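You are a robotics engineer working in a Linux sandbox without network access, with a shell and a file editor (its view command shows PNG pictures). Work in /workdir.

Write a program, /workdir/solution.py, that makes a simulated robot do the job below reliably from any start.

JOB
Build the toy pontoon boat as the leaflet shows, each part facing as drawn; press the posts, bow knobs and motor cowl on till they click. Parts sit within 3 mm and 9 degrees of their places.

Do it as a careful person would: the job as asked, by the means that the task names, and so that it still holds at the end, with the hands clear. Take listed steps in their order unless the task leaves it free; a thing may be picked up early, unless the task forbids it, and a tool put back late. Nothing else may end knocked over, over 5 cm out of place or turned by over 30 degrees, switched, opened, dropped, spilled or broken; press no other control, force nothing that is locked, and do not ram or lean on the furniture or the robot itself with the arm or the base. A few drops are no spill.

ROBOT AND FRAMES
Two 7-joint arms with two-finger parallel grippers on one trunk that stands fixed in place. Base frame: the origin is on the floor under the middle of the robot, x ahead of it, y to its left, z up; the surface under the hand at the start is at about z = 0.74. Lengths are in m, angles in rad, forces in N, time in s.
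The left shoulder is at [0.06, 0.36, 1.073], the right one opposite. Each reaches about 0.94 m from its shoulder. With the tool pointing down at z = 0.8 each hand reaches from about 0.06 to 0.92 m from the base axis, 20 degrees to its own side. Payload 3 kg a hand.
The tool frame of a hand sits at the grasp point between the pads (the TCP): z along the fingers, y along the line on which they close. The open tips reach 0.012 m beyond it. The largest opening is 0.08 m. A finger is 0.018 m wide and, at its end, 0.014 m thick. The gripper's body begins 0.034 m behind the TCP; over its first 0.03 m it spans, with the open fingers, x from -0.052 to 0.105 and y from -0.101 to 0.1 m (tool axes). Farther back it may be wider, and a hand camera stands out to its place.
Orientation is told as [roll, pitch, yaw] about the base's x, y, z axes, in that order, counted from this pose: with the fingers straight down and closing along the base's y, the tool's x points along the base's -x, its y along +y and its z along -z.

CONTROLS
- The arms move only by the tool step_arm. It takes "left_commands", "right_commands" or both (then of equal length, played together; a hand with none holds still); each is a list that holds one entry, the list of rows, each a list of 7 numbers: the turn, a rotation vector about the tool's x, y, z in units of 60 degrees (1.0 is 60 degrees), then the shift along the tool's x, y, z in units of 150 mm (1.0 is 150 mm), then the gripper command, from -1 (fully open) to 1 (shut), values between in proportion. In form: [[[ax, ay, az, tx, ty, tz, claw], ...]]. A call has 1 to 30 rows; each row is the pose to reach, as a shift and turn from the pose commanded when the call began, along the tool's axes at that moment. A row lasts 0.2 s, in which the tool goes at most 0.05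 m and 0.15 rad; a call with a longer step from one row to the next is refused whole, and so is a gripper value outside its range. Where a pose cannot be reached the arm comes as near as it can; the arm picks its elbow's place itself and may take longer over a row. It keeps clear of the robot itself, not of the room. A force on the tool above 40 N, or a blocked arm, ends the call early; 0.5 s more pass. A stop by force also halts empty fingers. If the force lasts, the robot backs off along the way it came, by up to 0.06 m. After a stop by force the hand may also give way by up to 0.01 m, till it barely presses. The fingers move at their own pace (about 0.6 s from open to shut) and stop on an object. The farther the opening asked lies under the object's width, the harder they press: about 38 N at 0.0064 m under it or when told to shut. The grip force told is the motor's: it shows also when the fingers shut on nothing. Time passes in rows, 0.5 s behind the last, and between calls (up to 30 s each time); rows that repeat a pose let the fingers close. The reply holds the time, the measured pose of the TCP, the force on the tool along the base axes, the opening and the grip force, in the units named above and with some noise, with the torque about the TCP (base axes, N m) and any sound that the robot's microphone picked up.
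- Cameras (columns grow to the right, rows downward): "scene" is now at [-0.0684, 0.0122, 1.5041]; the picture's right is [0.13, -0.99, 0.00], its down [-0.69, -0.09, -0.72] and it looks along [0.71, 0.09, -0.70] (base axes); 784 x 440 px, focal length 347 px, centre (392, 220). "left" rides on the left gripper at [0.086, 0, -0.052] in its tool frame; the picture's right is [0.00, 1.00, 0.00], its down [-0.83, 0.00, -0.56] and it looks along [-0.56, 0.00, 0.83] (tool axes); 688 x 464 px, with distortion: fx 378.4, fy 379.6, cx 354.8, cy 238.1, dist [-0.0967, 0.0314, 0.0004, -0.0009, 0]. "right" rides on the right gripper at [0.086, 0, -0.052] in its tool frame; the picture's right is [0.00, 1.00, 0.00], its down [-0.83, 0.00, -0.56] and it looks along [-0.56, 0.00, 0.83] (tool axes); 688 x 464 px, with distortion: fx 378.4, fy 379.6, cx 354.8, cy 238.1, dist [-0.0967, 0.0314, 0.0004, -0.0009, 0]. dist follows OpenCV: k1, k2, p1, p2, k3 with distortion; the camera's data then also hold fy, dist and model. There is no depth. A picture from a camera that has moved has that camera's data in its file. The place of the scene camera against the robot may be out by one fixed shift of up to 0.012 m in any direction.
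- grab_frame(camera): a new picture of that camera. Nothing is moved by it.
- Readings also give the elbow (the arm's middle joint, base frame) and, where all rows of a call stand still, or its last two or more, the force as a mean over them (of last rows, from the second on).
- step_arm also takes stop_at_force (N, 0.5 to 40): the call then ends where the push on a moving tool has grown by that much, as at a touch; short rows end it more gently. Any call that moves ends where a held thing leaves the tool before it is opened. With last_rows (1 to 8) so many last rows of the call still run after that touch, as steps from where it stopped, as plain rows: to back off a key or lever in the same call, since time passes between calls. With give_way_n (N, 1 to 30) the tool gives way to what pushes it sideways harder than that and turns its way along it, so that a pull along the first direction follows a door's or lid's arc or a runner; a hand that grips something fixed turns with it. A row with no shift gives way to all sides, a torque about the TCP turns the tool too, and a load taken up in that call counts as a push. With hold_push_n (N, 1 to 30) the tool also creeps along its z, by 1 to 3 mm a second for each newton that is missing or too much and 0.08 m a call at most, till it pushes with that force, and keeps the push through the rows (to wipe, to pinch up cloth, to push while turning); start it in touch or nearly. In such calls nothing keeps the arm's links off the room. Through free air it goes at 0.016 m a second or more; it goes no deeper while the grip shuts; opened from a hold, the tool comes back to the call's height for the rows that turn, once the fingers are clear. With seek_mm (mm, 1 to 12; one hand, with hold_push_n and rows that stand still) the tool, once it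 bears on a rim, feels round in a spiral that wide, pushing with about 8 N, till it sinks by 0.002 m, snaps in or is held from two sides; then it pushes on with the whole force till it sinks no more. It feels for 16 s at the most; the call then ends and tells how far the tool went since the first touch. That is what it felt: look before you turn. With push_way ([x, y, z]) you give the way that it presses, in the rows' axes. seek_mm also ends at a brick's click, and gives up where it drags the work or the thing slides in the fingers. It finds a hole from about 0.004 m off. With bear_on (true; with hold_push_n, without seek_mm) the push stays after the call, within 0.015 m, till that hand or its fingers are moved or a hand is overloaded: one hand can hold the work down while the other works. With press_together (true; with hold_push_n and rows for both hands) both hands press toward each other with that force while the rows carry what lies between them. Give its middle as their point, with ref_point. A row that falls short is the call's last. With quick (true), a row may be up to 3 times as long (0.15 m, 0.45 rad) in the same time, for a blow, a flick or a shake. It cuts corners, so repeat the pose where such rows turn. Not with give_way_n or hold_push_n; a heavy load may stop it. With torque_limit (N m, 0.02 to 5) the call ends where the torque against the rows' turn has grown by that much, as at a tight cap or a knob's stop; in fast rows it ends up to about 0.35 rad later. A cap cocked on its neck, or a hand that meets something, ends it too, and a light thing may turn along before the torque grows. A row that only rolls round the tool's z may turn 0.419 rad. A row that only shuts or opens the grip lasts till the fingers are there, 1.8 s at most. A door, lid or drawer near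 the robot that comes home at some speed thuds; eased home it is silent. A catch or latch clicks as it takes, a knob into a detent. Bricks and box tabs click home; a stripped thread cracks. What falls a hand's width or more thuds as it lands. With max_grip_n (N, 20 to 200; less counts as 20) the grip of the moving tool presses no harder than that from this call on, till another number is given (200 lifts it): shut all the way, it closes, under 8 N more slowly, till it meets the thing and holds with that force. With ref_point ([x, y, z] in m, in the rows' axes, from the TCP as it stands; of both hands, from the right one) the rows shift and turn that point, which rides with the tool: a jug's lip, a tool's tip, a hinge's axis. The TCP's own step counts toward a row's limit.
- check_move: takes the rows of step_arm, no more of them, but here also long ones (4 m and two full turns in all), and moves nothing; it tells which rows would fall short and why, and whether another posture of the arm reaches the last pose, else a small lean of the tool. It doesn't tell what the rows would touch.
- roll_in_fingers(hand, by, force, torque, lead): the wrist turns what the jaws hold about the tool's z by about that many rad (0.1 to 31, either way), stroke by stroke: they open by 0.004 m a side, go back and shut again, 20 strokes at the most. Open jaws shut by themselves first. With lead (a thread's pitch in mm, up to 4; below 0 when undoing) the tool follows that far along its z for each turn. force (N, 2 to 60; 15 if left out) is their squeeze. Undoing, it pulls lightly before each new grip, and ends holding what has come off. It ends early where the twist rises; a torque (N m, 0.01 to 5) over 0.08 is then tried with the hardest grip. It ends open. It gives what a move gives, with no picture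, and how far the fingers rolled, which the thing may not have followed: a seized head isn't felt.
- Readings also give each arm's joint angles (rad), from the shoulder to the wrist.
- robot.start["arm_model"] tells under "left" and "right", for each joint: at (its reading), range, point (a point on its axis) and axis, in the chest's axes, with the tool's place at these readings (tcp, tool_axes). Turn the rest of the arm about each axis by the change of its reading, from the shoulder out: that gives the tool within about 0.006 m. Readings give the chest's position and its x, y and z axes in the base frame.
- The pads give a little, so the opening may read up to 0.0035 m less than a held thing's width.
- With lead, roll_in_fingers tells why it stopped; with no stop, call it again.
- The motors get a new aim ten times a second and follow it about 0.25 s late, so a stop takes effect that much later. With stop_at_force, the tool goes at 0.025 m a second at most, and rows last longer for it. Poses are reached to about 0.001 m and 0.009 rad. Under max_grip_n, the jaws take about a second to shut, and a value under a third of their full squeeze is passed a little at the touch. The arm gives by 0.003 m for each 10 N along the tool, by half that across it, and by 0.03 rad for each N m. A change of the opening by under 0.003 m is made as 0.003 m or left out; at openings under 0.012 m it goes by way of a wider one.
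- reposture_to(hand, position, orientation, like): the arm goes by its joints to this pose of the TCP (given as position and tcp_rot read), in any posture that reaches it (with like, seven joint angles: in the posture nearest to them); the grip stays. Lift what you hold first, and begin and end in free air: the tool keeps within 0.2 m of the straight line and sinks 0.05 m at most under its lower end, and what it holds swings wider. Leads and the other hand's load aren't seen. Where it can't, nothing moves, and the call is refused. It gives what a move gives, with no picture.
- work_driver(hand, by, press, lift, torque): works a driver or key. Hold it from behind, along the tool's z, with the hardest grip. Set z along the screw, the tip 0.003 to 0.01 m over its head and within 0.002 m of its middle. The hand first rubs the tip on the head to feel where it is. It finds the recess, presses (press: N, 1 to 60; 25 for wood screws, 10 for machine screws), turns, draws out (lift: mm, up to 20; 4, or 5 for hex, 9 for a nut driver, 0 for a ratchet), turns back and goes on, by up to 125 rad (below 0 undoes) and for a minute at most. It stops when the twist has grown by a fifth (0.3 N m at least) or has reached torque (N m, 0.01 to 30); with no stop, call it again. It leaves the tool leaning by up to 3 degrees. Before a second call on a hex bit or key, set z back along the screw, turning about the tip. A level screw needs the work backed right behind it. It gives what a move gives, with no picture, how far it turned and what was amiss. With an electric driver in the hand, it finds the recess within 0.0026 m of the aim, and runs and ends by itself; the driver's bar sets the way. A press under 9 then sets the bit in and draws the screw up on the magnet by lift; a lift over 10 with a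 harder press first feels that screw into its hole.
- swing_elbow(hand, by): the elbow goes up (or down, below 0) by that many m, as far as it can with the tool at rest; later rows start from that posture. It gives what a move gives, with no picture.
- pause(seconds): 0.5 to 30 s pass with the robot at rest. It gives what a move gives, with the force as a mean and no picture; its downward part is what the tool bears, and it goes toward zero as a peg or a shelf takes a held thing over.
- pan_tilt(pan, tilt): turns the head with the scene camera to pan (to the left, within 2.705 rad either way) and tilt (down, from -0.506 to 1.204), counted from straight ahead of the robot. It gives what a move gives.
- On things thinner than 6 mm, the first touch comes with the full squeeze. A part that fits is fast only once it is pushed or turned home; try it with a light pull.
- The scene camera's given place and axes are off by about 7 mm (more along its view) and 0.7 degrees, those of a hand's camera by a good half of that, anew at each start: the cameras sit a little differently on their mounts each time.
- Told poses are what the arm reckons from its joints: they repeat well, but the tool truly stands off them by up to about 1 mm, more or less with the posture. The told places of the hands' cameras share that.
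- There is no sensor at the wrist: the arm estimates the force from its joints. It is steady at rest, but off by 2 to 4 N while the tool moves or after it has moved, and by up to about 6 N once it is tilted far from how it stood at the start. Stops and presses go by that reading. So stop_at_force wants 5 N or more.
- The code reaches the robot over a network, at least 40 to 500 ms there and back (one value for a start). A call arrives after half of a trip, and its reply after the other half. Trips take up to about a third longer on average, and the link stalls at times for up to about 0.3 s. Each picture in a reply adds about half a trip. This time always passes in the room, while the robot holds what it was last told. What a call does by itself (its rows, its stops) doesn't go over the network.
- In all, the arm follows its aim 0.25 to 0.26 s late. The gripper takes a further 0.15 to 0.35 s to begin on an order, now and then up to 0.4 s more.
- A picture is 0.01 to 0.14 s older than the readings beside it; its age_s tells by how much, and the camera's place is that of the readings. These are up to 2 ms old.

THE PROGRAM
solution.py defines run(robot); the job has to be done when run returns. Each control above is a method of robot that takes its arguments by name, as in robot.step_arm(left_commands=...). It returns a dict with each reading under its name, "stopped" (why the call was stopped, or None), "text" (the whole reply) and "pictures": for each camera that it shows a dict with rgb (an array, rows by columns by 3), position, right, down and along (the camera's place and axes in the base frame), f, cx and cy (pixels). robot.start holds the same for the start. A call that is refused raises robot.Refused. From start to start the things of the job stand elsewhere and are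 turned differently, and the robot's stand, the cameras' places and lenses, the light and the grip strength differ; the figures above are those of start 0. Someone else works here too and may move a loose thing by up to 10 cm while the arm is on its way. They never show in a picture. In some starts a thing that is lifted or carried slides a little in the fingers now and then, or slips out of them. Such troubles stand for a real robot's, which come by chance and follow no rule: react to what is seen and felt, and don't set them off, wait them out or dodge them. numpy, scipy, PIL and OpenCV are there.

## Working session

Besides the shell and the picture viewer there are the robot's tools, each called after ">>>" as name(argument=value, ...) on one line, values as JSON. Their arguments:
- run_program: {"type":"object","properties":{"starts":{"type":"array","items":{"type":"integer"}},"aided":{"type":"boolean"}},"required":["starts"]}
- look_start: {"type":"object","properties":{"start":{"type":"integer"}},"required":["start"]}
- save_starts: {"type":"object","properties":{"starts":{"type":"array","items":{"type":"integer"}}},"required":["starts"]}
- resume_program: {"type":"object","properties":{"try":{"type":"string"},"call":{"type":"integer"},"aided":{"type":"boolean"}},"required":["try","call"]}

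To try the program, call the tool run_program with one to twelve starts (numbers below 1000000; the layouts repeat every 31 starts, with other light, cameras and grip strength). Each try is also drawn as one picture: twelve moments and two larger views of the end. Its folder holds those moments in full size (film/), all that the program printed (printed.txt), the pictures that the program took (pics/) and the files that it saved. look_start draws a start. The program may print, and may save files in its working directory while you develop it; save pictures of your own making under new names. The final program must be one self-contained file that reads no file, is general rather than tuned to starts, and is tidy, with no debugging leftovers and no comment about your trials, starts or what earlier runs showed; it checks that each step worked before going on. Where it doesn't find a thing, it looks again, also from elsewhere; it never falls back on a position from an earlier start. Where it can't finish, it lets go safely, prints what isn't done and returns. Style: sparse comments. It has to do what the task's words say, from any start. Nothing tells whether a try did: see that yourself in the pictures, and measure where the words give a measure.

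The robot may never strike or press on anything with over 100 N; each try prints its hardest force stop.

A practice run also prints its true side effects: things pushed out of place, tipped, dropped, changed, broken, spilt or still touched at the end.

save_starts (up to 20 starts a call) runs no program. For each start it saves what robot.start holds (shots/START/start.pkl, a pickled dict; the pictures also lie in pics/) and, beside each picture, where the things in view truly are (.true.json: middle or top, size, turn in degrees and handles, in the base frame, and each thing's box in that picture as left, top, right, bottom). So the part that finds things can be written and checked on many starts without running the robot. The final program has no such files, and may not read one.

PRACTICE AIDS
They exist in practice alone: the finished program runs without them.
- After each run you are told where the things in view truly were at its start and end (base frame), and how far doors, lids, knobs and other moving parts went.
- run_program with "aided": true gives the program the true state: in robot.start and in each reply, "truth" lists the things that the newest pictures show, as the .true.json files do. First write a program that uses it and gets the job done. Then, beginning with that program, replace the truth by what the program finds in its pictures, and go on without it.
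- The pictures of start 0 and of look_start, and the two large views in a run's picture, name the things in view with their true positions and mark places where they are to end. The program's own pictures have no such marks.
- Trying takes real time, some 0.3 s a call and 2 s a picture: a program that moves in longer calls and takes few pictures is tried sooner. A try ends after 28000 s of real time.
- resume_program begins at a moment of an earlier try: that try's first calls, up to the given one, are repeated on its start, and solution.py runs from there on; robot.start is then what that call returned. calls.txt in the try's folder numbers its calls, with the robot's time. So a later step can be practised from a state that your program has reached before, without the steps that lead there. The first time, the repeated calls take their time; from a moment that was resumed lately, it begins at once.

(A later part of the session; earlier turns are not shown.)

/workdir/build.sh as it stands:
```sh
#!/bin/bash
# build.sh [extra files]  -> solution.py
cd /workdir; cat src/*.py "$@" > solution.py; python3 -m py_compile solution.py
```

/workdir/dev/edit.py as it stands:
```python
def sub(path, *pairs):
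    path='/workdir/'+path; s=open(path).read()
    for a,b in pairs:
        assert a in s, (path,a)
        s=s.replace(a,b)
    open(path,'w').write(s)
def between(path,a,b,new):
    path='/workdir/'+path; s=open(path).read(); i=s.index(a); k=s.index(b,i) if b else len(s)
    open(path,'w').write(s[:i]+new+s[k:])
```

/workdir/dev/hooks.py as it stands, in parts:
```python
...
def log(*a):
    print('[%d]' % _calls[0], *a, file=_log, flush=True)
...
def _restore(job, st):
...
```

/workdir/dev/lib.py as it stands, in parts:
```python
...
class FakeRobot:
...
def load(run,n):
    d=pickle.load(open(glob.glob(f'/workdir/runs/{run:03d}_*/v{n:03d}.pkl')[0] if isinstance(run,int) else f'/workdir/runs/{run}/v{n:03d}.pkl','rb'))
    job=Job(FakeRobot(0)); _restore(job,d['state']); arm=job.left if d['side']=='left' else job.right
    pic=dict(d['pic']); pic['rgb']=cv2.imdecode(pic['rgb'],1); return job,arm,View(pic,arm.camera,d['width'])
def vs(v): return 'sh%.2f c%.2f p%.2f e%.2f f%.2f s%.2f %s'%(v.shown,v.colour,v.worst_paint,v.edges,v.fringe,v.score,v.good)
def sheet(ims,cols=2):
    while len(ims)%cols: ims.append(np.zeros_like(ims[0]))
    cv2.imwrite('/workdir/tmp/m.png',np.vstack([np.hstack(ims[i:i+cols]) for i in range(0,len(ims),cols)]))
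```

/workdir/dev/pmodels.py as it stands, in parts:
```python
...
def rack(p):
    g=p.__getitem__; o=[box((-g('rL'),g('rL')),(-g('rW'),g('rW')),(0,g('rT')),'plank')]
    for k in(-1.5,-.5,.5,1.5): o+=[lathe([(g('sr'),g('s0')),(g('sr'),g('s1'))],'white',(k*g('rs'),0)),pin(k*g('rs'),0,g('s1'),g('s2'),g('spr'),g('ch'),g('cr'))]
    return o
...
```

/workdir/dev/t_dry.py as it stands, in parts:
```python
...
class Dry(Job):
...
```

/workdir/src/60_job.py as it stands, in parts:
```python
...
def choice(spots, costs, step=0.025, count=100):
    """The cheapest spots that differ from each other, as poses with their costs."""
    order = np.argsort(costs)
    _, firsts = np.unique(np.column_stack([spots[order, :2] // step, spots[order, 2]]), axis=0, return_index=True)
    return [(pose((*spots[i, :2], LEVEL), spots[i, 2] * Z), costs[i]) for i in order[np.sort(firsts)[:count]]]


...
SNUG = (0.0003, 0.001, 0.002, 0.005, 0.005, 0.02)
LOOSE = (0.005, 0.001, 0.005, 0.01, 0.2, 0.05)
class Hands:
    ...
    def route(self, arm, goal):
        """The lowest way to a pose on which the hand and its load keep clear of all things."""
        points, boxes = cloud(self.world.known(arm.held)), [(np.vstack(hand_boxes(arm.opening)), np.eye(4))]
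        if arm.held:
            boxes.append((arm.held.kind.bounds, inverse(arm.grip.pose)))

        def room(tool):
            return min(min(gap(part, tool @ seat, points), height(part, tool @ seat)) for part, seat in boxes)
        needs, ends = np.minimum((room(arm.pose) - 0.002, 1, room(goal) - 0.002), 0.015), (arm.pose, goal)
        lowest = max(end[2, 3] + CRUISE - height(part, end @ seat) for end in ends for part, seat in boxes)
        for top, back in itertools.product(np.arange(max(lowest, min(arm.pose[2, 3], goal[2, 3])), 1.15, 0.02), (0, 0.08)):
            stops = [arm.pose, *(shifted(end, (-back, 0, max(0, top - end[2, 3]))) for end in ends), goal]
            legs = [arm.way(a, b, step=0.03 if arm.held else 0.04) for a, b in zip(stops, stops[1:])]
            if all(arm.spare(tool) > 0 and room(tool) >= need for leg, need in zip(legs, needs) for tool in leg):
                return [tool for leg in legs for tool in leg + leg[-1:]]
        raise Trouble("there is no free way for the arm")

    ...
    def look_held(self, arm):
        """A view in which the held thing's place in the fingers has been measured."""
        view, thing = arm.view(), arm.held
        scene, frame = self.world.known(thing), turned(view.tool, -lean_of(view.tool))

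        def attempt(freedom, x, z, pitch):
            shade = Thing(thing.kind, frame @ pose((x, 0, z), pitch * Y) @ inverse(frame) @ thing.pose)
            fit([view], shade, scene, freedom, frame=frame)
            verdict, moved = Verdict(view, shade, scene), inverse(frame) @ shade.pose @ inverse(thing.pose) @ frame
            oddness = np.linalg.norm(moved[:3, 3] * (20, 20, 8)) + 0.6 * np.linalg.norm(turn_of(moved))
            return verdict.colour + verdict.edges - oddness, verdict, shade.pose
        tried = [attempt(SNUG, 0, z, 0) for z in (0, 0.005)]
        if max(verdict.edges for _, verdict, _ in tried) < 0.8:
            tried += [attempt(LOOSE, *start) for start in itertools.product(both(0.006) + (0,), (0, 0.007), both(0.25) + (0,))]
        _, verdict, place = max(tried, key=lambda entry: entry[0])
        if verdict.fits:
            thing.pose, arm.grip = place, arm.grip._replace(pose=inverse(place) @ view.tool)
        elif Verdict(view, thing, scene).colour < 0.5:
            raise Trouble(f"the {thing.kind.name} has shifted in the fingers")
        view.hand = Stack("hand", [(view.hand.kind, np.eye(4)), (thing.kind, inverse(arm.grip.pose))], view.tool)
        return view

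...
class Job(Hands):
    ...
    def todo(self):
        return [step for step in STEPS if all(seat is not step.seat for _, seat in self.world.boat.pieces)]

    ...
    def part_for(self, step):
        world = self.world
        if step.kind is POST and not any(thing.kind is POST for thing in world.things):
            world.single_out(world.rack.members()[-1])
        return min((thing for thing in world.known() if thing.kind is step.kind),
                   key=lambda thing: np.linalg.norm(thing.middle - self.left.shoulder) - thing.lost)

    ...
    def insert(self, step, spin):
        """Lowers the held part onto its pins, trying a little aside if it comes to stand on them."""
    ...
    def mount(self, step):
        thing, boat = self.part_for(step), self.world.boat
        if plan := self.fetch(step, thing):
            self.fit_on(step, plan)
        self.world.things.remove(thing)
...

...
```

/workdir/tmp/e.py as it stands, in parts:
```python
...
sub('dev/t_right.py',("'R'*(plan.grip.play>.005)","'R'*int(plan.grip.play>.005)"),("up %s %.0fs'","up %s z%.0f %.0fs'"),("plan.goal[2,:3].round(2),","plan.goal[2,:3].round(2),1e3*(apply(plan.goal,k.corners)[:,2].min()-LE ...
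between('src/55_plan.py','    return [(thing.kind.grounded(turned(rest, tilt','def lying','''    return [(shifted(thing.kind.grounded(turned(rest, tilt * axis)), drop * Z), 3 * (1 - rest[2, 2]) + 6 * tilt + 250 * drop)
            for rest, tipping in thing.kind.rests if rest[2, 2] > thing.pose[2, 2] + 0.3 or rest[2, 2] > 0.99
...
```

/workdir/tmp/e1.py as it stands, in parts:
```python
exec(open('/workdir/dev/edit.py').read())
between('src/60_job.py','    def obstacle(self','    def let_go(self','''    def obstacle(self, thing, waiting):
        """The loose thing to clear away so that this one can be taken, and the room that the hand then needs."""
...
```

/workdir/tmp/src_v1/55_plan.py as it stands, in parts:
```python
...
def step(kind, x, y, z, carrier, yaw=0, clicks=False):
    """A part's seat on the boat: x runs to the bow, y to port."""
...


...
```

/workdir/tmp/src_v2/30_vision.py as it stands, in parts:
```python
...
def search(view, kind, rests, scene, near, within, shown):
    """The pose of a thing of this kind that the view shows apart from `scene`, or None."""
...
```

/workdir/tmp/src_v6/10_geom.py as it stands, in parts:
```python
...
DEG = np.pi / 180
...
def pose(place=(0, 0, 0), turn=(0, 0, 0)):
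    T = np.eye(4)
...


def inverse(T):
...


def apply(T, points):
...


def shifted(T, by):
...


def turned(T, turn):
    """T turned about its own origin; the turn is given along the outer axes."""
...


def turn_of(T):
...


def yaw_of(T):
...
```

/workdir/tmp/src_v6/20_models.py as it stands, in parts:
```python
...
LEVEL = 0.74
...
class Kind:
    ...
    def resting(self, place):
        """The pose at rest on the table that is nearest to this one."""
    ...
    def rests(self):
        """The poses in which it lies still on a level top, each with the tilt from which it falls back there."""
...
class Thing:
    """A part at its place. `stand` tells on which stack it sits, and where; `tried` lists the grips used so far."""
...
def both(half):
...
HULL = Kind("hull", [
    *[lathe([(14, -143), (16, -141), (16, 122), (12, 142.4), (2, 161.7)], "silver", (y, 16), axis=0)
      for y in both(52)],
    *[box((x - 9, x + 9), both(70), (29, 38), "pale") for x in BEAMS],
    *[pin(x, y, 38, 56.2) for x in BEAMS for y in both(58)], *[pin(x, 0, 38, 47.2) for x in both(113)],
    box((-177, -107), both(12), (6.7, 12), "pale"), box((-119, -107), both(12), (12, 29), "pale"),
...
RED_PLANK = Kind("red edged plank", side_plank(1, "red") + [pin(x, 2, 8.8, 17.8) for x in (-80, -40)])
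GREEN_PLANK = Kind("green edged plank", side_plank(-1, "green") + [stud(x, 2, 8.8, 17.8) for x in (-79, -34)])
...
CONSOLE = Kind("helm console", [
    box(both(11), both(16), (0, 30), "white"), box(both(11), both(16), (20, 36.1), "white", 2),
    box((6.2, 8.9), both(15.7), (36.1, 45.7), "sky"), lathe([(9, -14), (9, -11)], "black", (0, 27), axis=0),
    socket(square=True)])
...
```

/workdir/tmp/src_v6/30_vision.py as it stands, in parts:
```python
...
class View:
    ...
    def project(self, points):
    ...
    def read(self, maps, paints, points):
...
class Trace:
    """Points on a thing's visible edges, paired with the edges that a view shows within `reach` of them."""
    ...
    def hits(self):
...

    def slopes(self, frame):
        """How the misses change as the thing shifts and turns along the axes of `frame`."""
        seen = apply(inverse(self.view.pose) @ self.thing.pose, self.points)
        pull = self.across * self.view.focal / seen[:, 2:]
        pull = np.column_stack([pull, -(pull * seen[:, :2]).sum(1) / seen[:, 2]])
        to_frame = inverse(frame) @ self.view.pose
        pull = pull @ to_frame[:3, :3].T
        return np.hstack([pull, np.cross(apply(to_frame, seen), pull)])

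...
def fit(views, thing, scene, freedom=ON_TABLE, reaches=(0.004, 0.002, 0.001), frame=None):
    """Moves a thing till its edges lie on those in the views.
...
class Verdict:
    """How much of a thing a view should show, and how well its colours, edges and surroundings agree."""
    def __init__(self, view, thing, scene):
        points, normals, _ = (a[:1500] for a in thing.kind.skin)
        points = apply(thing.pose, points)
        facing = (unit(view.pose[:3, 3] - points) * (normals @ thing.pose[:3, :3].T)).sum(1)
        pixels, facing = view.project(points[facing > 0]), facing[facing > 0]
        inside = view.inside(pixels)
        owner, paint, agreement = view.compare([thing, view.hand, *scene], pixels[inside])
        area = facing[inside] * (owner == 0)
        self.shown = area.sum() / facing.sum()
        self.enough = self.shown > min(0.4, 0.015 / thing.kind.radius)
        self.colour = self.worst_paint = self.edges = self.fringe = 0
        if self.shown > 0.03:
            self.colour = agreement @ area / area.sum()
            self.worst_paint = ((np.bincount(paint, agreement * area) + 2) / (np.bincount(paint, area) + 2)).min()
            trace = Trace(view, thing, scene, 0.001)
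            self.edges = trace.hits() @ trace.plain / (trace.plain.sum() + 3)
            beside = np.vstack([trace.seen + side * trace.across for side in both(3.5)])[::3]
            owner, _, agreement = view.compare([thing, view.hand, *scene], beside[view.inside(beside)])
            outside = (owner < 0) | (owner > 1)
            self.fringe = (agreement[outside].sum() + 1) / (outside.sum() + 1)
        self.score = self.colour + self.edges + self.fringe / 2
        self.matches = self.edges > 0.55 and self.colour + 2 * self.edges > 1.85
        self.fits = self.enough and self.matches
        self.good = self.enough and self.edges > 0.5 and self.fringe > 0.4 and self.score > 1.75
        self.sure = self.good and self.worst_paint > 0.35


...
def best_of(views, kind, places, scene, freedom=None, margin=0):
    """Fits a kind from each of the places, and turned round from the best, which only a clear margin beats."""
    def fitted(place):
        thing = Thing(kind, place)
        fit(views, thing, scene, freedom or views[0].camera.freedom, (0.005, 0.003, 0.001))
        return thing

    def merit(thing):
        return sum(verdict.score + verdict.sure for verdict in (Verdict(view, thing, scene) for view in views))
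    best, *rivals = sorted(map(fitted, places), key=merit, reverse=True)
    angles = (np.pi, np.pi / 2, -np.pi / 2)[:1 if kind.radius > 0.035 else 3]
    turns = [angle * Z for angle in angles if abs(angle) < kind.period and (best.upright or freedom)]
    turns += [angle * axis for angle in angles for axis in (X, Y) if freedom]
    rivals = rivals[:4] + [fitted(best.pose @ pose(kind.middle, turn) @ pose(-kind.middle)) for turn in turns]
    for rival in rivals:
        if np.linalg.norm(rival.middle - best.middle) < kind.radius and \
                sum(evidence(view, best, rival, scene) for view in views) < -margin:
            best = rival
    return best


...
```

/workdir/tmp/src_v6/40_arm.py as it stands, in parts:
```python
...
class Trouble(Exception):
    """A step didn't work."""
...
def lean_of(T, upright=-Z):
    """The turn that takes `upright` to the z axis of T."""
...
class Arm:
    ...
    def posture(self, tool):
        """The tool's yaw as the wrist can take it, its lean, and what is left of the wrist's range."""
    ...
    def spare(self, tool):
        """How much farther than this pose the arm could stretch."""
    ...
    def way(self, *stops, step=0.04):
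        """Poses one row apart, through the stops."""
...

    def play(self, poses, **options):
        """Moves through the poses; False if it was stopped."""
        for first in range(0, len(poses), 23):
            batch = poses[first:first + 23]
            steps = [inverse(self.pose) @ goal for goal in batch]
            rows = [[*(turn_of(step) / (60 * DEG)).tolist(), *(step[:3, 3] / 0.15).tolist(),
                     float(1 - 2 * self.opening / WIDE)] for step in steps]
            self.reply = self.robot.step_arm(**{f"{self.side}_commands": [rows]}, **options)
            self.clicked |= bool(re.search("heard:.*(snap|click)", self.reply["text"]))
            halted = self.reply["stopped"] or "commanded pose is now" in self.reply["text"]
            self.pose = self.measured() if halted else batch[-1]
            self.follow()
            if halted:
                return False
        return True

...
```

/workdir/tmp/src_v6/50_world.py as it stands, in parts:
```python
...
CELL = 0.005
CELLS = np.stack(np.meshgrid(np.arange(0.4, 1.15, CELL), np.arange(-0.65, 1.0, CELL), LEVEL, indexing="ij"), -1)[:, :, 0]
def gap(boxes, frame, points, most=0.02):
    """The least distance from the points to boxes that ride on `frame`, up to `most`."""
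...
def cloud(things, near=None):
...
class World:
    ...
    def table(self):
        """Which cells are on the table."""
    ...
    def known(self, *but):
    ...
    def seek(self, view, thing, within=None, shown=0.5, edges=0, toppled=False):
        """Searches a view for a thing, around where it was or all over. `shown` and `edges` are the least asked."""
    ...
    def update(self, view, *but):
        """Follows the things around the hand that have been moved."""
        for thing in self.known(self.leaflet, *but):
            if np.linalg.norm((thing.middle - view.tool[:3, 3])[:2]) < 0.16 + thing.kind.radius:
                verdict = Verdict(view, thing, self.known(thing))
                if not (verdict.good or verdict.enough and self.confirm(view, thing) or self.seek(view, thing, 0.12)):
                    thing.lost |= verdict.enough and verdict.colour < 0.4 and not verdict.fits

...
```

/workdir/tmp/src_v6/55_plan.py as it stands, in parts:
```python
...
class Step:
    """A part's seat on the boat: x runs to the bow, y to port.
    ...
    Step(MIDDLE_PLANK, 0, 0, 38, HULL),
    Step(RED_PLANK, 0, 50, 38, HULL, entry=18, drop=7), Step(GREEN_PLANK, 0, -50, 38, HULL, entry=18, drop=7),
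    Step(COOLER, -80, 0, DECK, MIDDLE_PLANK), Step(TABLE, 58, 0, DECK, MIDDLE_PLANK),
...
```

View /workdir/tmp/m.png

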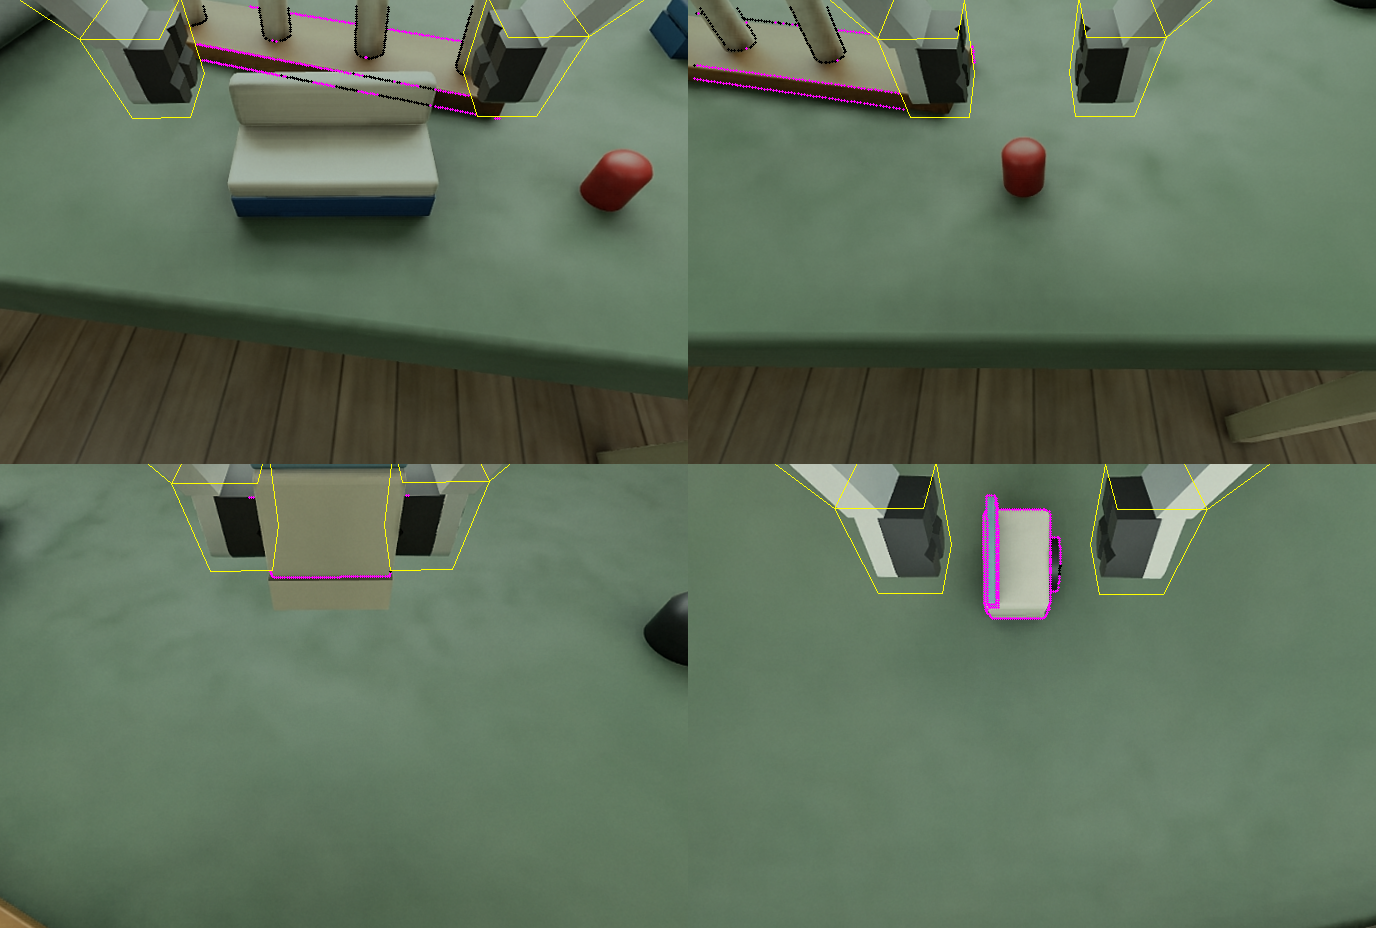

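```bash
cd /workdir && for d in runs/*/; do awk -v d=$d '/\] pick /{p=$0} /left the tool/{s=$0; sub(/.*comm[a-z]* /,"",s); f=1; print d, substr(p,1,125); print "      ", s} /rummaged/{if(f){print "      ", substr($0,1,100); f=0}}' $d/log.txt 2>/dev/null; done | cut -c1-150 | tail -75
```

```text
runs/015_start3/ [107] pick red edged plank left at [725. 587. 740.] yaw 5 cost 0.00 lean 0 open 65 grip [ 0.  0. 15.] to [704. 310. 784.] -10
       []
runs/015_start3/ [171] pick cooler right at [ 851. -271.  740.] yaw 127 cost 3.59 lean 20 open 49 grip [ 0.    0.   27.35] to [755.  75. 740.]
       []
runs/015_start3/ [309] pick bench right at [ 853. -106.  740.] yaw -88 cost 3.84 lean 30 open 80 grip [-0.   -9.   17.89] to [725.  35. 740.] 
       []
runs/015_start9/ [96] pick red edged plank left at [765. 614. 740.] yaw -19 cost 0.00 lean 0 open 65 grip [ 0.  0. 15.] to [705. 320. 785.] -5
       []
runs/016_start7/ [285] pick bench right at [770. -89. 740.] yaw -80 cost 1.33 lean 0 open 25 grip [ 0.  12.5 31. ] to [ 655. -125.  740.] 0
       []
       [305]    rummaged 70 5 bench True [771. -95. 757.] [0. 0. 1.] 0.89/0.95 0.87/0.92 0.94/0.97
runs/016_start7/ [323] pick bench left at [ 655. -125.  740.] yaw 0 cost 0.00 lean 0 open 25 grip [ 0.  12.5 31. ] to [765. 273. 787.] -10
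       []
       [345]    rummaged 78 5 bench True [646. -97. 757.] [0. 0. 1.] 0.76/0.96 0.87/0.94 0.87/0.90
runs/019_start33/ [239] pick bench left at [638.  23. 740.] yaw -100 cost 2.81 lean 0 open 80 grip [-0. -9. 15.] to [775. 465. 740.] -60
       []
       [258]    rummaged 55 5 bench True [586.  47. 757.] [0.   1.   0.05] 0.79/0.77 0.87/0.87 0.79/0.79
runs/019_start36/ [202] pick cooler left at [745.  25. 740.] yaw 180 cost 0.00 lean 0 open 49 grip [ 0.  0. 19.] to [624. 269. 788.] 179
       []
       [227]    rummaged 60 9 cooler True [631. 389. 753.] [0. 0. 1.] 0.74/0.94 0.74/0.92 0.70/0.93
runs/019_start37/ [93] pick red edged plank left at [793. 621. 740.] yaw -24 cost 0.32 lean 0 open 65 grip [ 0.  0. 15.] to [713. 299. 785.] -1
       []
       [113]    rummaged 29 4 red edged plank True [729. 373. 758.] [-0.   -0.4   0.92] 0.88/0.89 0.92/0.90
runs/021_start37/ [115] pick red edged plank left at [729. 373. 758.] yaw -15 cost 8.54 lean 0 open 64 grip [-44.    -1.24   1.61] to [699. 767
       []
       [134]    rummaged 8 4 red edged plank True [728. 369. 748.] [ 0.    0.35 -0.94] 0.89/0.99 0.98/0.99 
runs/021_start37/ [161] pick red edged plank left at [670. 772. 757.] yaw -10 cost 18.59 lean 30 open 65 grip [-88.     2.52  -2.41] to [770. 6
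       ['heard: thud']
       [180]    rummaged 19 4 red edged plank True [689. 784. 749.] [0. 0. 1.] 0.96/0.92 0.97/0.96 0.85/0.8
runs/024_start38/ [124] pick green edged plank left at [738. 470. 740.] yaw -0 cost 0.00 lean 0 open 65 grip [ 0.  0. 15.] to [694. 186. 785.] 
       0.0329 0.0799 [0.7271, 0.3892, 0.8272] [0.4979, -0.5999, 1.0303] []
       [146]    rummaged 36 4 green edged plank True [731. 432. 749.] [0. 0. 1.] 0.96/0.94 0.93/0.89 0.89/0
runs/028_start12/ [31] pick canopy right at [606. 248. 740.] yaw 7 cost 4.88 lean 20 open 40 grip [ 0.    0.   22.35] to [ 625. -395.  740.] -9
       0.0799 0.0 [0.4999, 0.6008, 1.0287] [0.6063, 0.2448, 0.8877] ['heard: thud']
       [55]    rummaged 19 3 canopy True [606. 248. 750.] [0. 0. 1.] 0.95/0.89 0.95/0.94 0.95/0.91
runs/028_start14/ [155] pick cooler left at [760.  55. 740.] yaw 90 cost 0.04 lean 0 open 49 grip [ 0.  0. 19.] to [616. 265. 788.] 1  
       0.0 0.0409 [0.6795, 0.1752, 0.8361] [0.5019, -0.5996, 1.0331] []
       [178]    rummaged 43 9 cooler True [675. 173. 751.] [ 0.   -1.    0.03] 0.90/0.86 0.38/0.91 0.90/0.9
runs/028_start14/ [487] pick helm console right at [ 928. -177.  740.] yaw -89 cost 5.04 lean 40 open 41 grip [-1.5   0.   34.98] to [ 665. -11
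       0.015 0.0 [0.5001, 0.5984, 1.0289] [0.8006, -0.1443, 0.8408] []
       [511]    rummaged 105 4 helm console True [ 932. -105.  753.] [-1.  0.  0.] 0.73/0.92 0.79/0.89 0.73
```

```bash
cd /workdir && python3 - <<'E'
import glob,re
import numpy as np
for d in sorted(glob.glob('runs/*/log.txt')):
    p='';n=0;sl=0;out=[]
    for l in open(d):
        if '] pick ' in l: p=l.split('pick ')[1].split(' at ')[0]; first=True
        if 'picked True' in l: n+=1
        if 'left the tool' in l: out.append('OUT '+p)
        if 'push' in l: first=False
        m=re.search(r'in hand moved \[(.*?)\] \[(.*?)\].* e(\S+)',l)
        if m:
            a=np.array(m.group(1).split(),float); b=np.array(m.group(2).split(),float)
            if (np.abs(a).max()>1.6 or np.abs(b).max()>3) and first: out.append('%s %s %s'%(p,a.round().astype(int),b.round().astype(int)))
    if n>8: print(d[5:-8],n,'; '.join(out).replace('  ',' ')[:330])
E
```

```text
013_start0 10 outboard right [ 2 0 -1] [ 0 -1 -1]
014_start0 35 bench left [2 1 0] [-1 -1 -1]; bench left [2 0 4] [ 1 -3 1]; helm console left [2 0 0] [ 0 -1 0]; green bow knob left [-1 0 2] [0 6 0]; motor cowl left [2 0 0] [0 0 0]; canopy left [0 0 4] [0 0 0]
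015_start1 27 
015_start3 31 OUT red edged plank left; OUT cooler right; bench left [0 0 2] [0 0 0]; bench left [0 0 4] [0 0 0]; OUT bench right; bench left [ 4 0 -1] [ 0 12 0]; bench left [0 0 4] [0 0 0]
016_start2 10 
016_start4 32 
016_start5 33 
016_start7 18 green edged plank left [0 0 3] [0 0 0]; OUT bench right; OUT bench left
019_start10 29 
019_start11 29 bench right [-5 -2 4] [ 0 -4 0]
019_start33 10 OUT bench left
019_start36 29 OUT cooler left; canopy left [1 0 3] [0 1 0]
019_start8 29 canopy left [ 2 0 -1] [0 0 0]; post left [0 0 3] [0 0 0]; canopy left [0 0 7] [0 0 0]
024_start32 31 helm console right [-3 1 3] [ 1 0 -3]
024_start34 28 
024_start35 30 
024_start38 30 OUT green edged plank left; bench left [0 0 2] [0 0 0]; green bow knob left [0 0 2] [0 0 0]; canopy left [1 0 2] [0 0 0]
024_start40 27 green edged plank left [0 0 3] [0 0 0]; outboard right [0 0 2] [0 0 5]
025_start31 72 
028_start12 32 OUT canopy right; bench left [0 0 2] [0 0 0]; helm console right [ 5 0 -9] [ 0 -21  0]
028_start13 26 bench right [ 1 -1 -2] [ 0 -10  0]; bench left [0 0 4] [0 0 0]; helm console right [2 0 4] [ 0 -3 0]
028_start14 21 canopy left [0 0 6] [0 1 0]; OUT cooler left; cooler left [0 0 0] [ 4  0 -12]; OUT helm console right
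028_start15 28 hull left [ 0 0 -2] [ 0 -2 0]
028_start16 30 
```

```bash
cd /workdir && cat > tmp/t1.py <<'E'
exec(open('/workdir/dev/lib.py').read())
ims=[]
for run,n,k in (('028_start12',95,0),('028_start12',96,0),('028_start12',98,0),('028_start12',100,0),('028_start12',101,0),('028_start12',102,0),('028_start14',103,1),('028_start14',105,1)):
    job,arm,v=load(run,n); w=load(run,n+1 if n in(95,101) else n)[0].world
    t=next(t for t in w.things if t.kind is CONSOLE)
    mid=t.middle if not k else np.array([.932,-.105,.753])
    if n in (98,100): mid=np.array([.713,-.025,.763])
    u=v.project(mid); r=int(0.035*v.focal[0]/np.linalg.norm(mid-v.pose[:3,3]))
    im=np.clip(v.rgb*[112,135,112]-12,0,255).astype(np.uint8)[:,:,::-1]
    im=cv2.getRectSubPix(im,(2*r,2*r),tuple(u.tolist()))[::-1,::-1]
    ims.append(cv2.resize(im,(250,250),interpolation=cv2.INTER_CUBIC))
sheet(ims,4)
E
timeout 550 python3 tmp/t1.py
```

```text
(no output)
```

View /workdir/tmp/m.png

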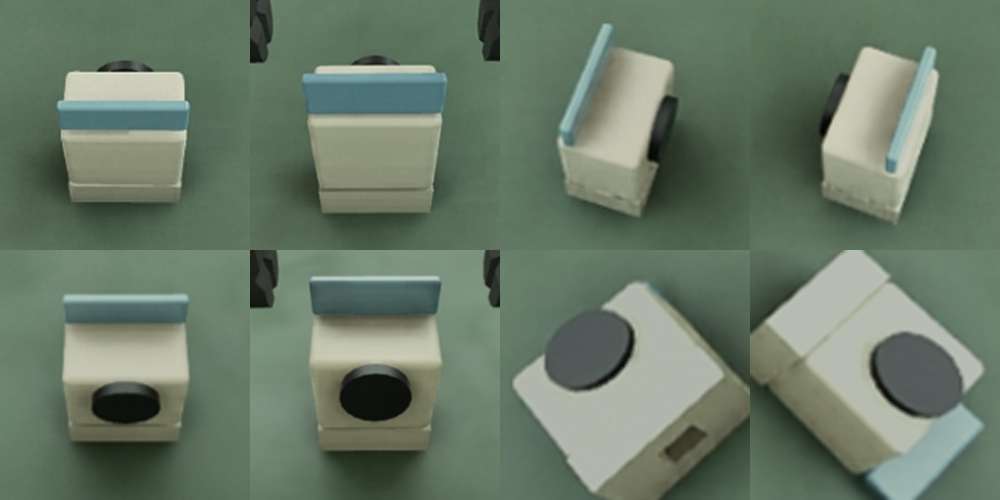

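```bash
cd /workdir && cat > tmp/t1.py <<'E'
exec(open('/workdir/dev/lib.py').read())
for run,n in (('028_start12',97),('028_start12',103),('028_start12',104)):
  job,arm,view=load(run,n); thing=arm.held
  scene, frame = job.world.known(thing), turned(view.tool, -lean_of(view.tool))
  def attempt(freedom, x, z, pitch):
    shade = Thing(thing.kind, frame @ pose((x, 0, z), pitch * Y) @ inverse(frame) @ thing.pose)
    fit([view], shade, scene, freedom, frame=frame)
    verdict, moved = Verdict(view, shade, scene), inverse(frame) @ shade.pose @ inverse(thing.pose) @ frame
    oddness = np.linalg.norm(moved[:3, 3] * (20, 20, 8)) + 0.6 * np.linalg.norm(turn_of(moved))
    return verdict.colour + verdict.edges - oddness,'%s %s %s odd %.2f'%((moved[:3,3]*1e3).round(1),(turn_of(moved)/DEG).round(),vs(verdict),oddness)
  for z in (0,0.005): print('snug',attempt(SNUG,0,z,0))
  for a in sorted([attempt(LOOSE, *start) for start in itertools.product(both(0.006) + (0,), (0, 0.007), both(0.25) + (0,))],reverse=True)[:5]: print('   ',a)
E
timeout 550 python3 tmp/t1.py
```

```text
snug (np.float64(0.8987185378319433), '[-0.2  0.3  0.6] [-0. -0.  1.] sh0.56 c0.40 p0.37 e0.52 f0.95 s1.39 False odd 0.02')
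snug (np.float64(0.7353686969611225), '[-0.1  0.4  2.9] [ 0. -0.  0.] sh0.65 c0.33 p0.13 e0.43 f1.00 s1.26 False odd 0.03')
    (np.float64(1.0446273429218569), '[ 4.7  0.2 -9. ] [ -0. -21.  -0.] sh0.41 c0.45 p0.47 e0.93 f0.12 s1.44 False odd 0.34')
    (np.float64(0.8466803096042745), '[-2.4  0.6  2.1] [-0.  2.  1.] sh0.56 c0.40 p0.39 e0.52 f0.79 s1.31 False odd 0.07')
    (np.float64(0.7065622086870278), '[-1.7  1.   1.9] [-0.  3. -3.] sh0.57 c0.40 p0.40 e0.39 f0.98 s1.28 False odd 0.08')
    (np.float64(0.6138170025439107), '[-1.9  0.5  1.6] [-0.  1.  1.] sh0.53 c0.40 p0.32 e0.28 f0.86 s1.10 False odd 0.06')
    (np.float64(0.6035568128251614), '[-2.7  0.5  1.9] [-0.  4.  1.] sh0.51 c0.43 p0.44 e0.28 f0.98 s1.20 False odd 0.10')
snug (np.float64(1.3201722346427067), '[ 0.   0.1 -0.1] [0. 0. 0.] sh0.61 c0.62 p0.44 e0.71 f0.50 s1.58 False odd 0.01')
snug (np.float64(1.3240496565505746), '[-0.   0.  -0.1] [0. 0. 1.] sh0.61 c0.62 p0.45 e0.71 f0.51 s1.59 False odd 0.01')
    (np.float64(1.3178095622449832), '[-0.2  0.   0.1] [0. 1. 1.] sh0.61 c0.62 p0.44 e0.71 f0.51 s1.58 False odd 0.01')
    (np.float64(1.3166556948364423), '[-0.2  0.   0.1] [0. 1. 0.] sh0.61 c0.62 p0.44 e0.71 f0.52 s1.59 False odd 0.01')
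    (np.float64(1.3155711646649964), '[-0.2  0.1  0.1] [0. 1. 0.] sh0.61 c0.62 p0.44 e0.71 f0.52 s1.59 False odd 0.01')
    (np.float64(1.3130730471982712), '[-0.2  0.1  0.1] [0. 1. 0.] sh0.61 c0.62 p0.44 e0.71 f0.53 s1.59 False odd 0.01')
    (np.float64(1.3130583630030312), '[-0.3  0.1  0.2] [0. 1. 0.] sh0.61 c0.62 p0.44 e0.71 f0.51 s1.58 False odd 0.02')
snug (np.float64(1.2015982133933387), '[0.  0.1 0. ] [-0.  0. -0.] sh0.61 c0.60 p0.35 e0.61 f0.31 s1.36 False odd 0.01')
snug (np.float64(1.2054028301418926), '[-0.   0.1  0.1] [-0.  0. -0.] sh0.61 c0.60 p0.35 e0.61 f0.32 s1.37 False odd 0.01')
    (np.float64(1.1983784083337452), '[-0.1  0.2  0.2] [-1.  1. -1.] sh0.61 c0.60 p0.35 e0.62 f0.29 s1.36 False odd 0.02')
    (np.float64(1.1968808249371263), '[-0.1  0.2  0.2] [-1.  0. -1.] sh0.61 c0.60 p0.36 e0.61 f0.29 s1.36 False odd 0.02')
    (np.float64(1.195712464507174), '[-0.1  0.1  0.2] [-1.  1. -1.] sh0.61 c0.60 p0.36 e0.61 f0.30 s1.36 False odd 0.01')
    (np.float64(1.1951600248336727), '[-0.1  0.2  0.1] [-1.  0. -1.] sh0.61 c0.60 p0.35 e0.61 f0.29 s1.36 False odd 0.02')
    (np.float64(1.194739721317308), '[-0.1  0.2  0.2] [-1.  0. -1.] sh0.61 c0.60 p0.35 e0.61 f0.30 s1.36 False odd 0.02')
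```

```bash
cd /workdir && cat dev/t_dry.py; cat dev/resume.sh; cat dev/t_right.py | head -40
```

```text
# t_dry.py RUN sNN [n]: dry run of the planning from a saved state (moves succeed at once)
exec(open('/workdir/dev/lib.py').read())
class Dry(Job):
    def pick(s,t,plan):
        print('  pick',t.kind.name,plan.arm.side,(t.middle*1e3).round(),'cost %.1f lean %.0f'%(plan.cost,np.linalg.norm(lean_of(t.pose@plan.grip.pose))/DEG),'rough'*int(plan.grip.play>.005),'->',(plan.goal[:3,3]*1e3).round(),plan.goal[2,:3].round(1) if plan.goal[2,2]<.99 else '','%.0fs'%(time.time()-T0),flush=True)
        s.t=t; t.stand=None; return True
    def set_down(s,arm,goal): s.t.pose=s.t.kind.resting(goal)
    def find(s,*a): pass
    def in_place(s,*a): return False
    def fit_on(s,step,plan): pass
T0=time.time()
if sys.argv[0].endswith('t_dry.py'):
    job=Dry(FakeRobot(0)); _restore(job,pickle.load(open(f'/workdir/runs/{sys.argv[1]}/{sys.argv[2]}.pkl','rb')))
    for _ in range(int((sys.argv[3:] or [1])[0])): print(job.todo[0].kind.name); job.mount(job.todo[0])
#!/bin/bash
# resume.sh RUN FILE(sNN|vNNN) [steps]: builds solution.py that goes on from that saved state; prints the call number
cd /workdir
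python3 - "$@" <<'PY'
import sys,pickle
run,f=sys.argv[1:3]; n=int(sys.argv[3]) if len(sys.argv)>3 else 99
d=pickle.load(open(f'runs/{run}/{f}.pkl','rb')); st=d.get('state',d); s=int(run.split('start')[1])
open('tmp/resume.py','w').write(f'''

_first = pickle.load(open('/workdir/shots/0/start.pkl', 'rb'))
_init = Arm.__init__
def _init2(arm, robot, side):
    robot.start = {{**{{k: v for k, v in _first.items() if k != 'pictures'}}, **robot.start}}; now = robot.start[side + '_joint angles']
    _init(arm, robot, side); robot.start = {{**robot.start, side + '_joint angles': _first[side + '_joint angles']}}
Arm.__init__ = _init2
def _build(job):
    d = pickle.load(open('/workdir/runs/{run}/{f}.pkl', 'rb')); _restore(job, d.get('state', d))
    for _ in range({n}):
        if job.todo: job.insist(job.mount, job.todo[0])
Job.build = _build
''')
print('call',st['call'])
PY
./build.sh dev/hooks.py tmp/resume.py
# can every rest of every kind be righted on an open spot?
exec(open('/workdir/dev/lib.py').read())
job,arm,v=load('019_start11',120); w=job.world; w.things=[w.leaflet,w.boat,w.rack]
for k in [globals()[n] for n in sys.argv[1:]] or (COOLER,TABLE,BENCH,CHAIR,CONSOLE,OUTBOARD,COWL,RED_KNOB,POST):
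    for rest,tip in k.rests:
        if rest[2,2]>.99: continue
        out=[]
        for yaw in (0.3,):
            t=Thing(k,pose((.66,-.12,LEVEL),yaw*Z)@rest); oth=w.known(); t0=time.time()
            plan=min([NO_PLAN]+[plan_move(ways,t,job.open_spots(t,a,rising),oth) for a in job.arms if (ways:=ways_to_take([a],t,t.pose,oth,holds=square_holds))],key=lambda p:p.cost)
            out.append('NONE(%d) %.0fs'%(len(righting_grips(t)),time.time()-t0) if plan is NO_PLAN else '%s%s w%.0f lean %.0f->%.0f up %s z%.0f %.0fs'%(plan.arm.side[0],'R'*int(plan.grip.play>.005),plan.grip.width*1e3,np.linalg.norm(lean_of(t.pose@plan.grip.pose))/DEG,np.linalg.norm(lean_of(plan.goal@plan.grip.pose))/DEG,plan.goal[2,:3].round(2),1e3*(apply(plan.goal,k.corners)[:,2].min()-LEVEL),time.time()-t0))
        print(k.name,rest[2,:3].round(2),round(tip/DEG),out,flush=True)
```

```bash
cd /workdir && python3 - <<'E'
exec(open('/workdir/dev/edit.py').read())
sub('src/40_arm.py',('''    def play(self, poses''','''    def swivel(self, start, goal, haste):
        """Stops between which a load keeps its tilt; with haste, the shift is done before the turn is."""
        turn = self.posture(goal)[0] - self.posture(start)[0]
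        return [turned(shifted(start, min(1, haste * t) * (goal - start)[:3, 3]), t * turn * Z)
                for t in np.linspace(0, 1, int(abs(turn) / 0.39) + 2)] + [goal]

    def play(self, poses'''))
between('src/60_job.py','        for top, back in itertools','        raise Trouble("there is no free way','''        for top in np.arange(max(lowest, min(arm.pose[2, 3], goal[2, 3])), 1.15, 0.02):
            above = [shifted(end, Z * max(0, top - end[2, 3])) for end in ends]
            crossings = [arm.swivel(*above, haste) for haste in (1, 3) if arm.held]
            for stops in *crossings, above, [shifted(end, -0.08 * X) for end in above]:
                legs = [arm.way(*leg, step=0.03 if arm.held else 0.04)
                        for leg in ((arm.pose, stops[0]), stops, (stops[-1], goal))]
                if all(arm.spare(tool) > 0 and arm.posture(tool)[2] > 0 and room(tool) >= need
                       for leg, need in zip(legs, needs) for tool in leg):
                    return [tool for leg in legs for tool in leg + leg[-1:]]
''')
sub('src/60_job.py',("return verdict.colour + verdict.edges - oddness,","return verdict.score - oddness,"),
("""        elif Verdict(view, thing, scene).colour < 0.5:
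""","""        elif (verdict := Verdict(view, thing, scene)).colour < 0.5 and verdict.edges < 0.4:
"""))
sub('src/50_world.py',("verdict.colour < 0.4 and not verdict.fits","verdict.colour < 0.4 and verdict.edges < 0.3"))
sub('src/55_plan.py',("Step(RED_PLANK, 0, 50, 38, HULL, entry=18, drop=7), Step(GREEN_PLANK, 0, -50, 38, HULL, entry=18, drop=7),","Step(GREEN_PLANK, 0, -50, 38, HULL, entry=18, drop=7), Step(RED_PLANK, 0, 50, 38, HULL, entry=18, drop=7),"))
sub('src/30_vision.py',("""    def slopes(self, frame):""","""    def share(self):
        return self.hits() @ self.plain / (self.plain.sum() + 3)

    def slopes(self, frame):"""),("self.edges = trace.hits() @ trace.plain / (trace.plain.sum() + 3)","self.edges = trace.share()"),
("""    for rival in rivals:
        if np.linalg""","""    if kind.radius > 0.08 and not all(Verdict(view, best, scene).edges > 0.9 for view in views):
        slid = [Thing(kind, best.pose @ pose(side * by * X)) for by in np.arange(0.007, 0.052, 0.004) for side in both(1)]
        rivals.insert(0, fitted(max(slid, key=lambda thing: sum(
            Trace(view, thing, scene, 0.003).share() for view in views)).pose))
    for rival in rivals:
        if np.linalg"""),('''"""Fits a kind from each of the places, and turned round from the best, which only a clear margin beats."""''','''"""Fits a kind from each of the places, and turned or slid from the best, which only a clear margin beats."""'''))
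E
cat > tmp/t1.py <<'E'
exec(open('/workdir/dev/lib.py').read())
for n in (2,3,28,29):
    job,arm,v=load('028_start16',n); w=job.world; t=next(t for t in w.things if t.kind is RED_PLANK)
    if t.pose is None: t0=time.time(); print(w.seek(v,t,shown=.7),t.pose[:3,3],time.time()-t0); continue
    t0=time.time(); b=best_of([v],t.kind,[t.pose],w.known(t),margin=7); print(n,b.pose[:3,3],vs(Verdict(v,b,w.known(t))),time.time()-t0)
for run,n in (('024_start32',13),('024_start35',9),('019_start11',12),('019_start37',6)):
    job,arm,v=load(run,n); w=job.world; ref=load(run,40)[0].world.rack.pose; after=load(run,n+1)[0]; v.camera.error=(after.left if arm.side=='left' else after.right).camera.error
    t0=time.time(); print(w.seek(v,w.rack,shown=.3),1e3*(w.rack.pose-ref)[:3,3],time.time()-t0)
E
timeout 550 python3 tmp/t1.py
```

```text
True [0.739 0.603 0.737] 0.8951916694641113
3 [0.733 0.603 0.74 ] sh1.00 c0.78 p0.67 e0.95 f0.99 s2.23 True 0.39453125
28 [0.733 0.603 0.74 ] sh0.88 c0.58 p0.46 e0.98 f1.00 s2.06 True 0.6207730770111084
29 [0.733 0.604 0.74 ] sh0.77 c0.55 p0.43 e0.99 f0.67 s1.87 True 0.6279239654541016
True [-3.149  0.886 -1.918] 0.7100770473480225
True [ 0.355  8.979 -3.563] 0.6218831539154053
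True [-6.892 13.619 -8.724] 0.5882823467254639
True [-0.18  -0.354 -0.648] 0.6441760063171387
```

```bash
cd /workdir && cat > dev/t_mc.py <<'E'
# t_mc.py SEED N: planning from random fallen poses
exec(open('/workdir/dev/t_dry.py').read().replace("sys.argv[0].endswith('t_dry.py')","0"))
import io,contextlib as cl,signal
rng=np.random.default_rng(int(sys.argv[1]))
runs=['028_start12','028_start13','028_start15','028_start16','024_start32','024_start34','024_start35','024_start38','024_start40','019_start10','019_start11','019_start8']
def alarm(*a): raise TimeoutError('timeout')
signal.signal(signal.SIGALRM,alarm)
def state(run,i):
    job=Dry(FakeRobot(0)); _restore(job,pickle.load(open(f'/workdir/runs/{run}/s{i:02d}.pkl','rb'))); return job
def make(run,i,ri,x,y,yaw):
    job=state(run,i); step=job.todo[0]; t=job.part_for(step); rest=t.kind.rests[ri][0]
    t.pose=t.kind.resting(pose((x,y,LEVEL),yaw*Z)@shifted(rest,-apply(rest,t.kind.middle)*(1,1,0))); t.stand=None
    return job,step,t
def trial(job,step):
    out=io.StringIO(); t0=time.time(); signal.alarm(400)
    try:
        with cl.redirect_stdout(out): job.mount(step)
        res='ok'
    except Exception as e: res='FAIL '+repr(e)
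    signal.alarm(0); return res,out.getvalue(),time.time()-t0
if sys.argv[0].endswith('t_mc.py'):
  for k in range(int(sys.argv[2])):
    run,i=rng.choice(runs),int(rng.integers(0,19))
    job=state(run,i); step=job.todo[0]; t=job.part_for(step); w=job.world
    a,b=t.middle,(w.boat.pose@step.seat)[:3,3]; rests=t.kind.rests
    odds=np.array([tip for _,tip in rests]); ri=int(rng.choice(len(rests),p=odds/odds.sum())); table=w.table; pts=cloud(w.known(t))
    for _ in range(200):
        u=rng.random(); x,y,_=a*u+b*(1-u)+rng.normal(size=3)*0.035; yaw=rng.uniform(0,6.28) if t.kind.radius<.08 else yaw_of(t.pose)+rng.normal()*.3
        p=pose((x,y,LEVEL),yaw*Z)@shifted(rests[ri][0],-apply(rests[ri][0],t.kind.middle)*(1,1,0))
        c=((np.array([x,y])-CELLS[0,0,:2])/CELL).round().astype(int)
        if table[tuple(c)] and gap(t.kind.bounds,p,pts)>0.0005 and gap(w.boat.kind.bounds*(.8,.8,1),w.boat.pose,apply(p,t.kind.corners))>0: break
    else: continue
    args=(str(run),i,ri,round(x,3),round(y,3),round(yaw,2)); job,step,t=make(*args)
    res,txt,dt=trial(job,step)
    print(args,t.kind.name,rests[ri][0][2,:3].round(1),res,txt.count('pick'),'picks %.0fs'%dt,flush=True)
E
(timeout 7000 nice python3 dev/t_mc.py 1 150 > tmp/mc1.txt 2>&1 &); dev/resume.sh 028_start14 s09 2
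```

```text
call 515
```

```bash
cd /workdir && dev/resume.sh 028_start14 v100 2; grep -n "view 100" runs/028_start14/log.txt | cut -c1-100; dev/resume.sh 028_start14 v101 2
```

```text
call 487
292:[487] view 100 left [609.  217.4 893.4] q [-0.37  0.39  0.63  2.14 -0.35  0.72 -1.07] w 15.0 cpu
call 491
```

>>> resume_program(try="028_start14", call=491)

```text
start 14: the program ran to its end; ended at 1109 s after 99 calls; force stops 0; side effects: none; picture: runs/029_start14/film.png
truly, at the start (base frame, m): boat hull middle [0.795, 0.165, 0.768], turned -82.0 degrees; middle plank middle [0.679, 0.401, 0.749], turned 6.0 degrees; red edged plank middle [0.744, 0.612, 0.749], turned -8.0 degrees; green edged plank middle [0.719, 0.481, 0.749], turned 0.0 degrees; toy bench middle [0.642, -0.083, 0.757], turned -79.0 degrees; toy bench middle [0.768, -0.131, 0.757], turned -83.0 degrees; toy bench middle [0.862, -0.097, 0.757], turned -89.0 degrees; helm console middle [0.928, -0.176, 0.763], turned -89.0 degrees; helm chair middle [0.798, -0.246, 0.761], turned -63.0 degrees; toy table middle [0.556, -0.157, 0.756], turned -88.0 degrees; toy cooler middle [0.75, -0.307, 0.752], turned -110.0 degrees; toy outboard middle [0.827, -0.196, 0.768], turned -84.0 degrees; boat canopy middle [0.611, 0.264, 0.75], turned -5.0 degrees; motor cowl middle [0.587, -0.247, 0.752], turned -66.0 degrees; red bow knob middle [0.548, -0.083, 0.748], turned -116.0 degrees; green bow knob middle [0.68, -0.222, 0.748], turned -55.0 degrees
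truly, at the end (base frame, m): boat hull middle [0.689, 0.265, 0.768], turned 1.0 degrees; middle plank middle [0.697, 0.265, 0.787], turned 1.0 degrees; red edged plank middle [0.696, 0.315, 0.787], turned 1.0 degrees; green edged plank middle [0.698, 0.215, 0.787], turned 1.0 degrees; toy bench middle [0.637, 0.316, 0.804], turned 1.0 degrees; toy bench middle [0.754, 0.318, 0.804], turned 1.0 degrees; toy bench middle [0.755, 0.213, 0.804], turned -179.0 degrees; helm console middle [0.662, 0.216, 0.81], turned 0.0 degrees; helm chair middle [0.619, 0.216, 0.808], turned 0.0 degrees; toy table middle [0.755, 0.266, 0.803], turned -87.0 degrees; toy cooler middle [0.618, 0.264, 0.799], turned -180.0 degrees; toy outboard middle [0.534, 0.263, 0.78], turned 1.0 degrees; boat canopy middle [0.722, 0.75, 0.75], turned -90.0 degrees; motor cowl middle [0.587, -0.247, 0.752], turned -66.0 degrees; red bow knob middle [0.548, -0.083, 0.748], turned -116.0 degrees; green bow knob middle [0.68, -0.222, 0.748], turned -55.0 degrees
```

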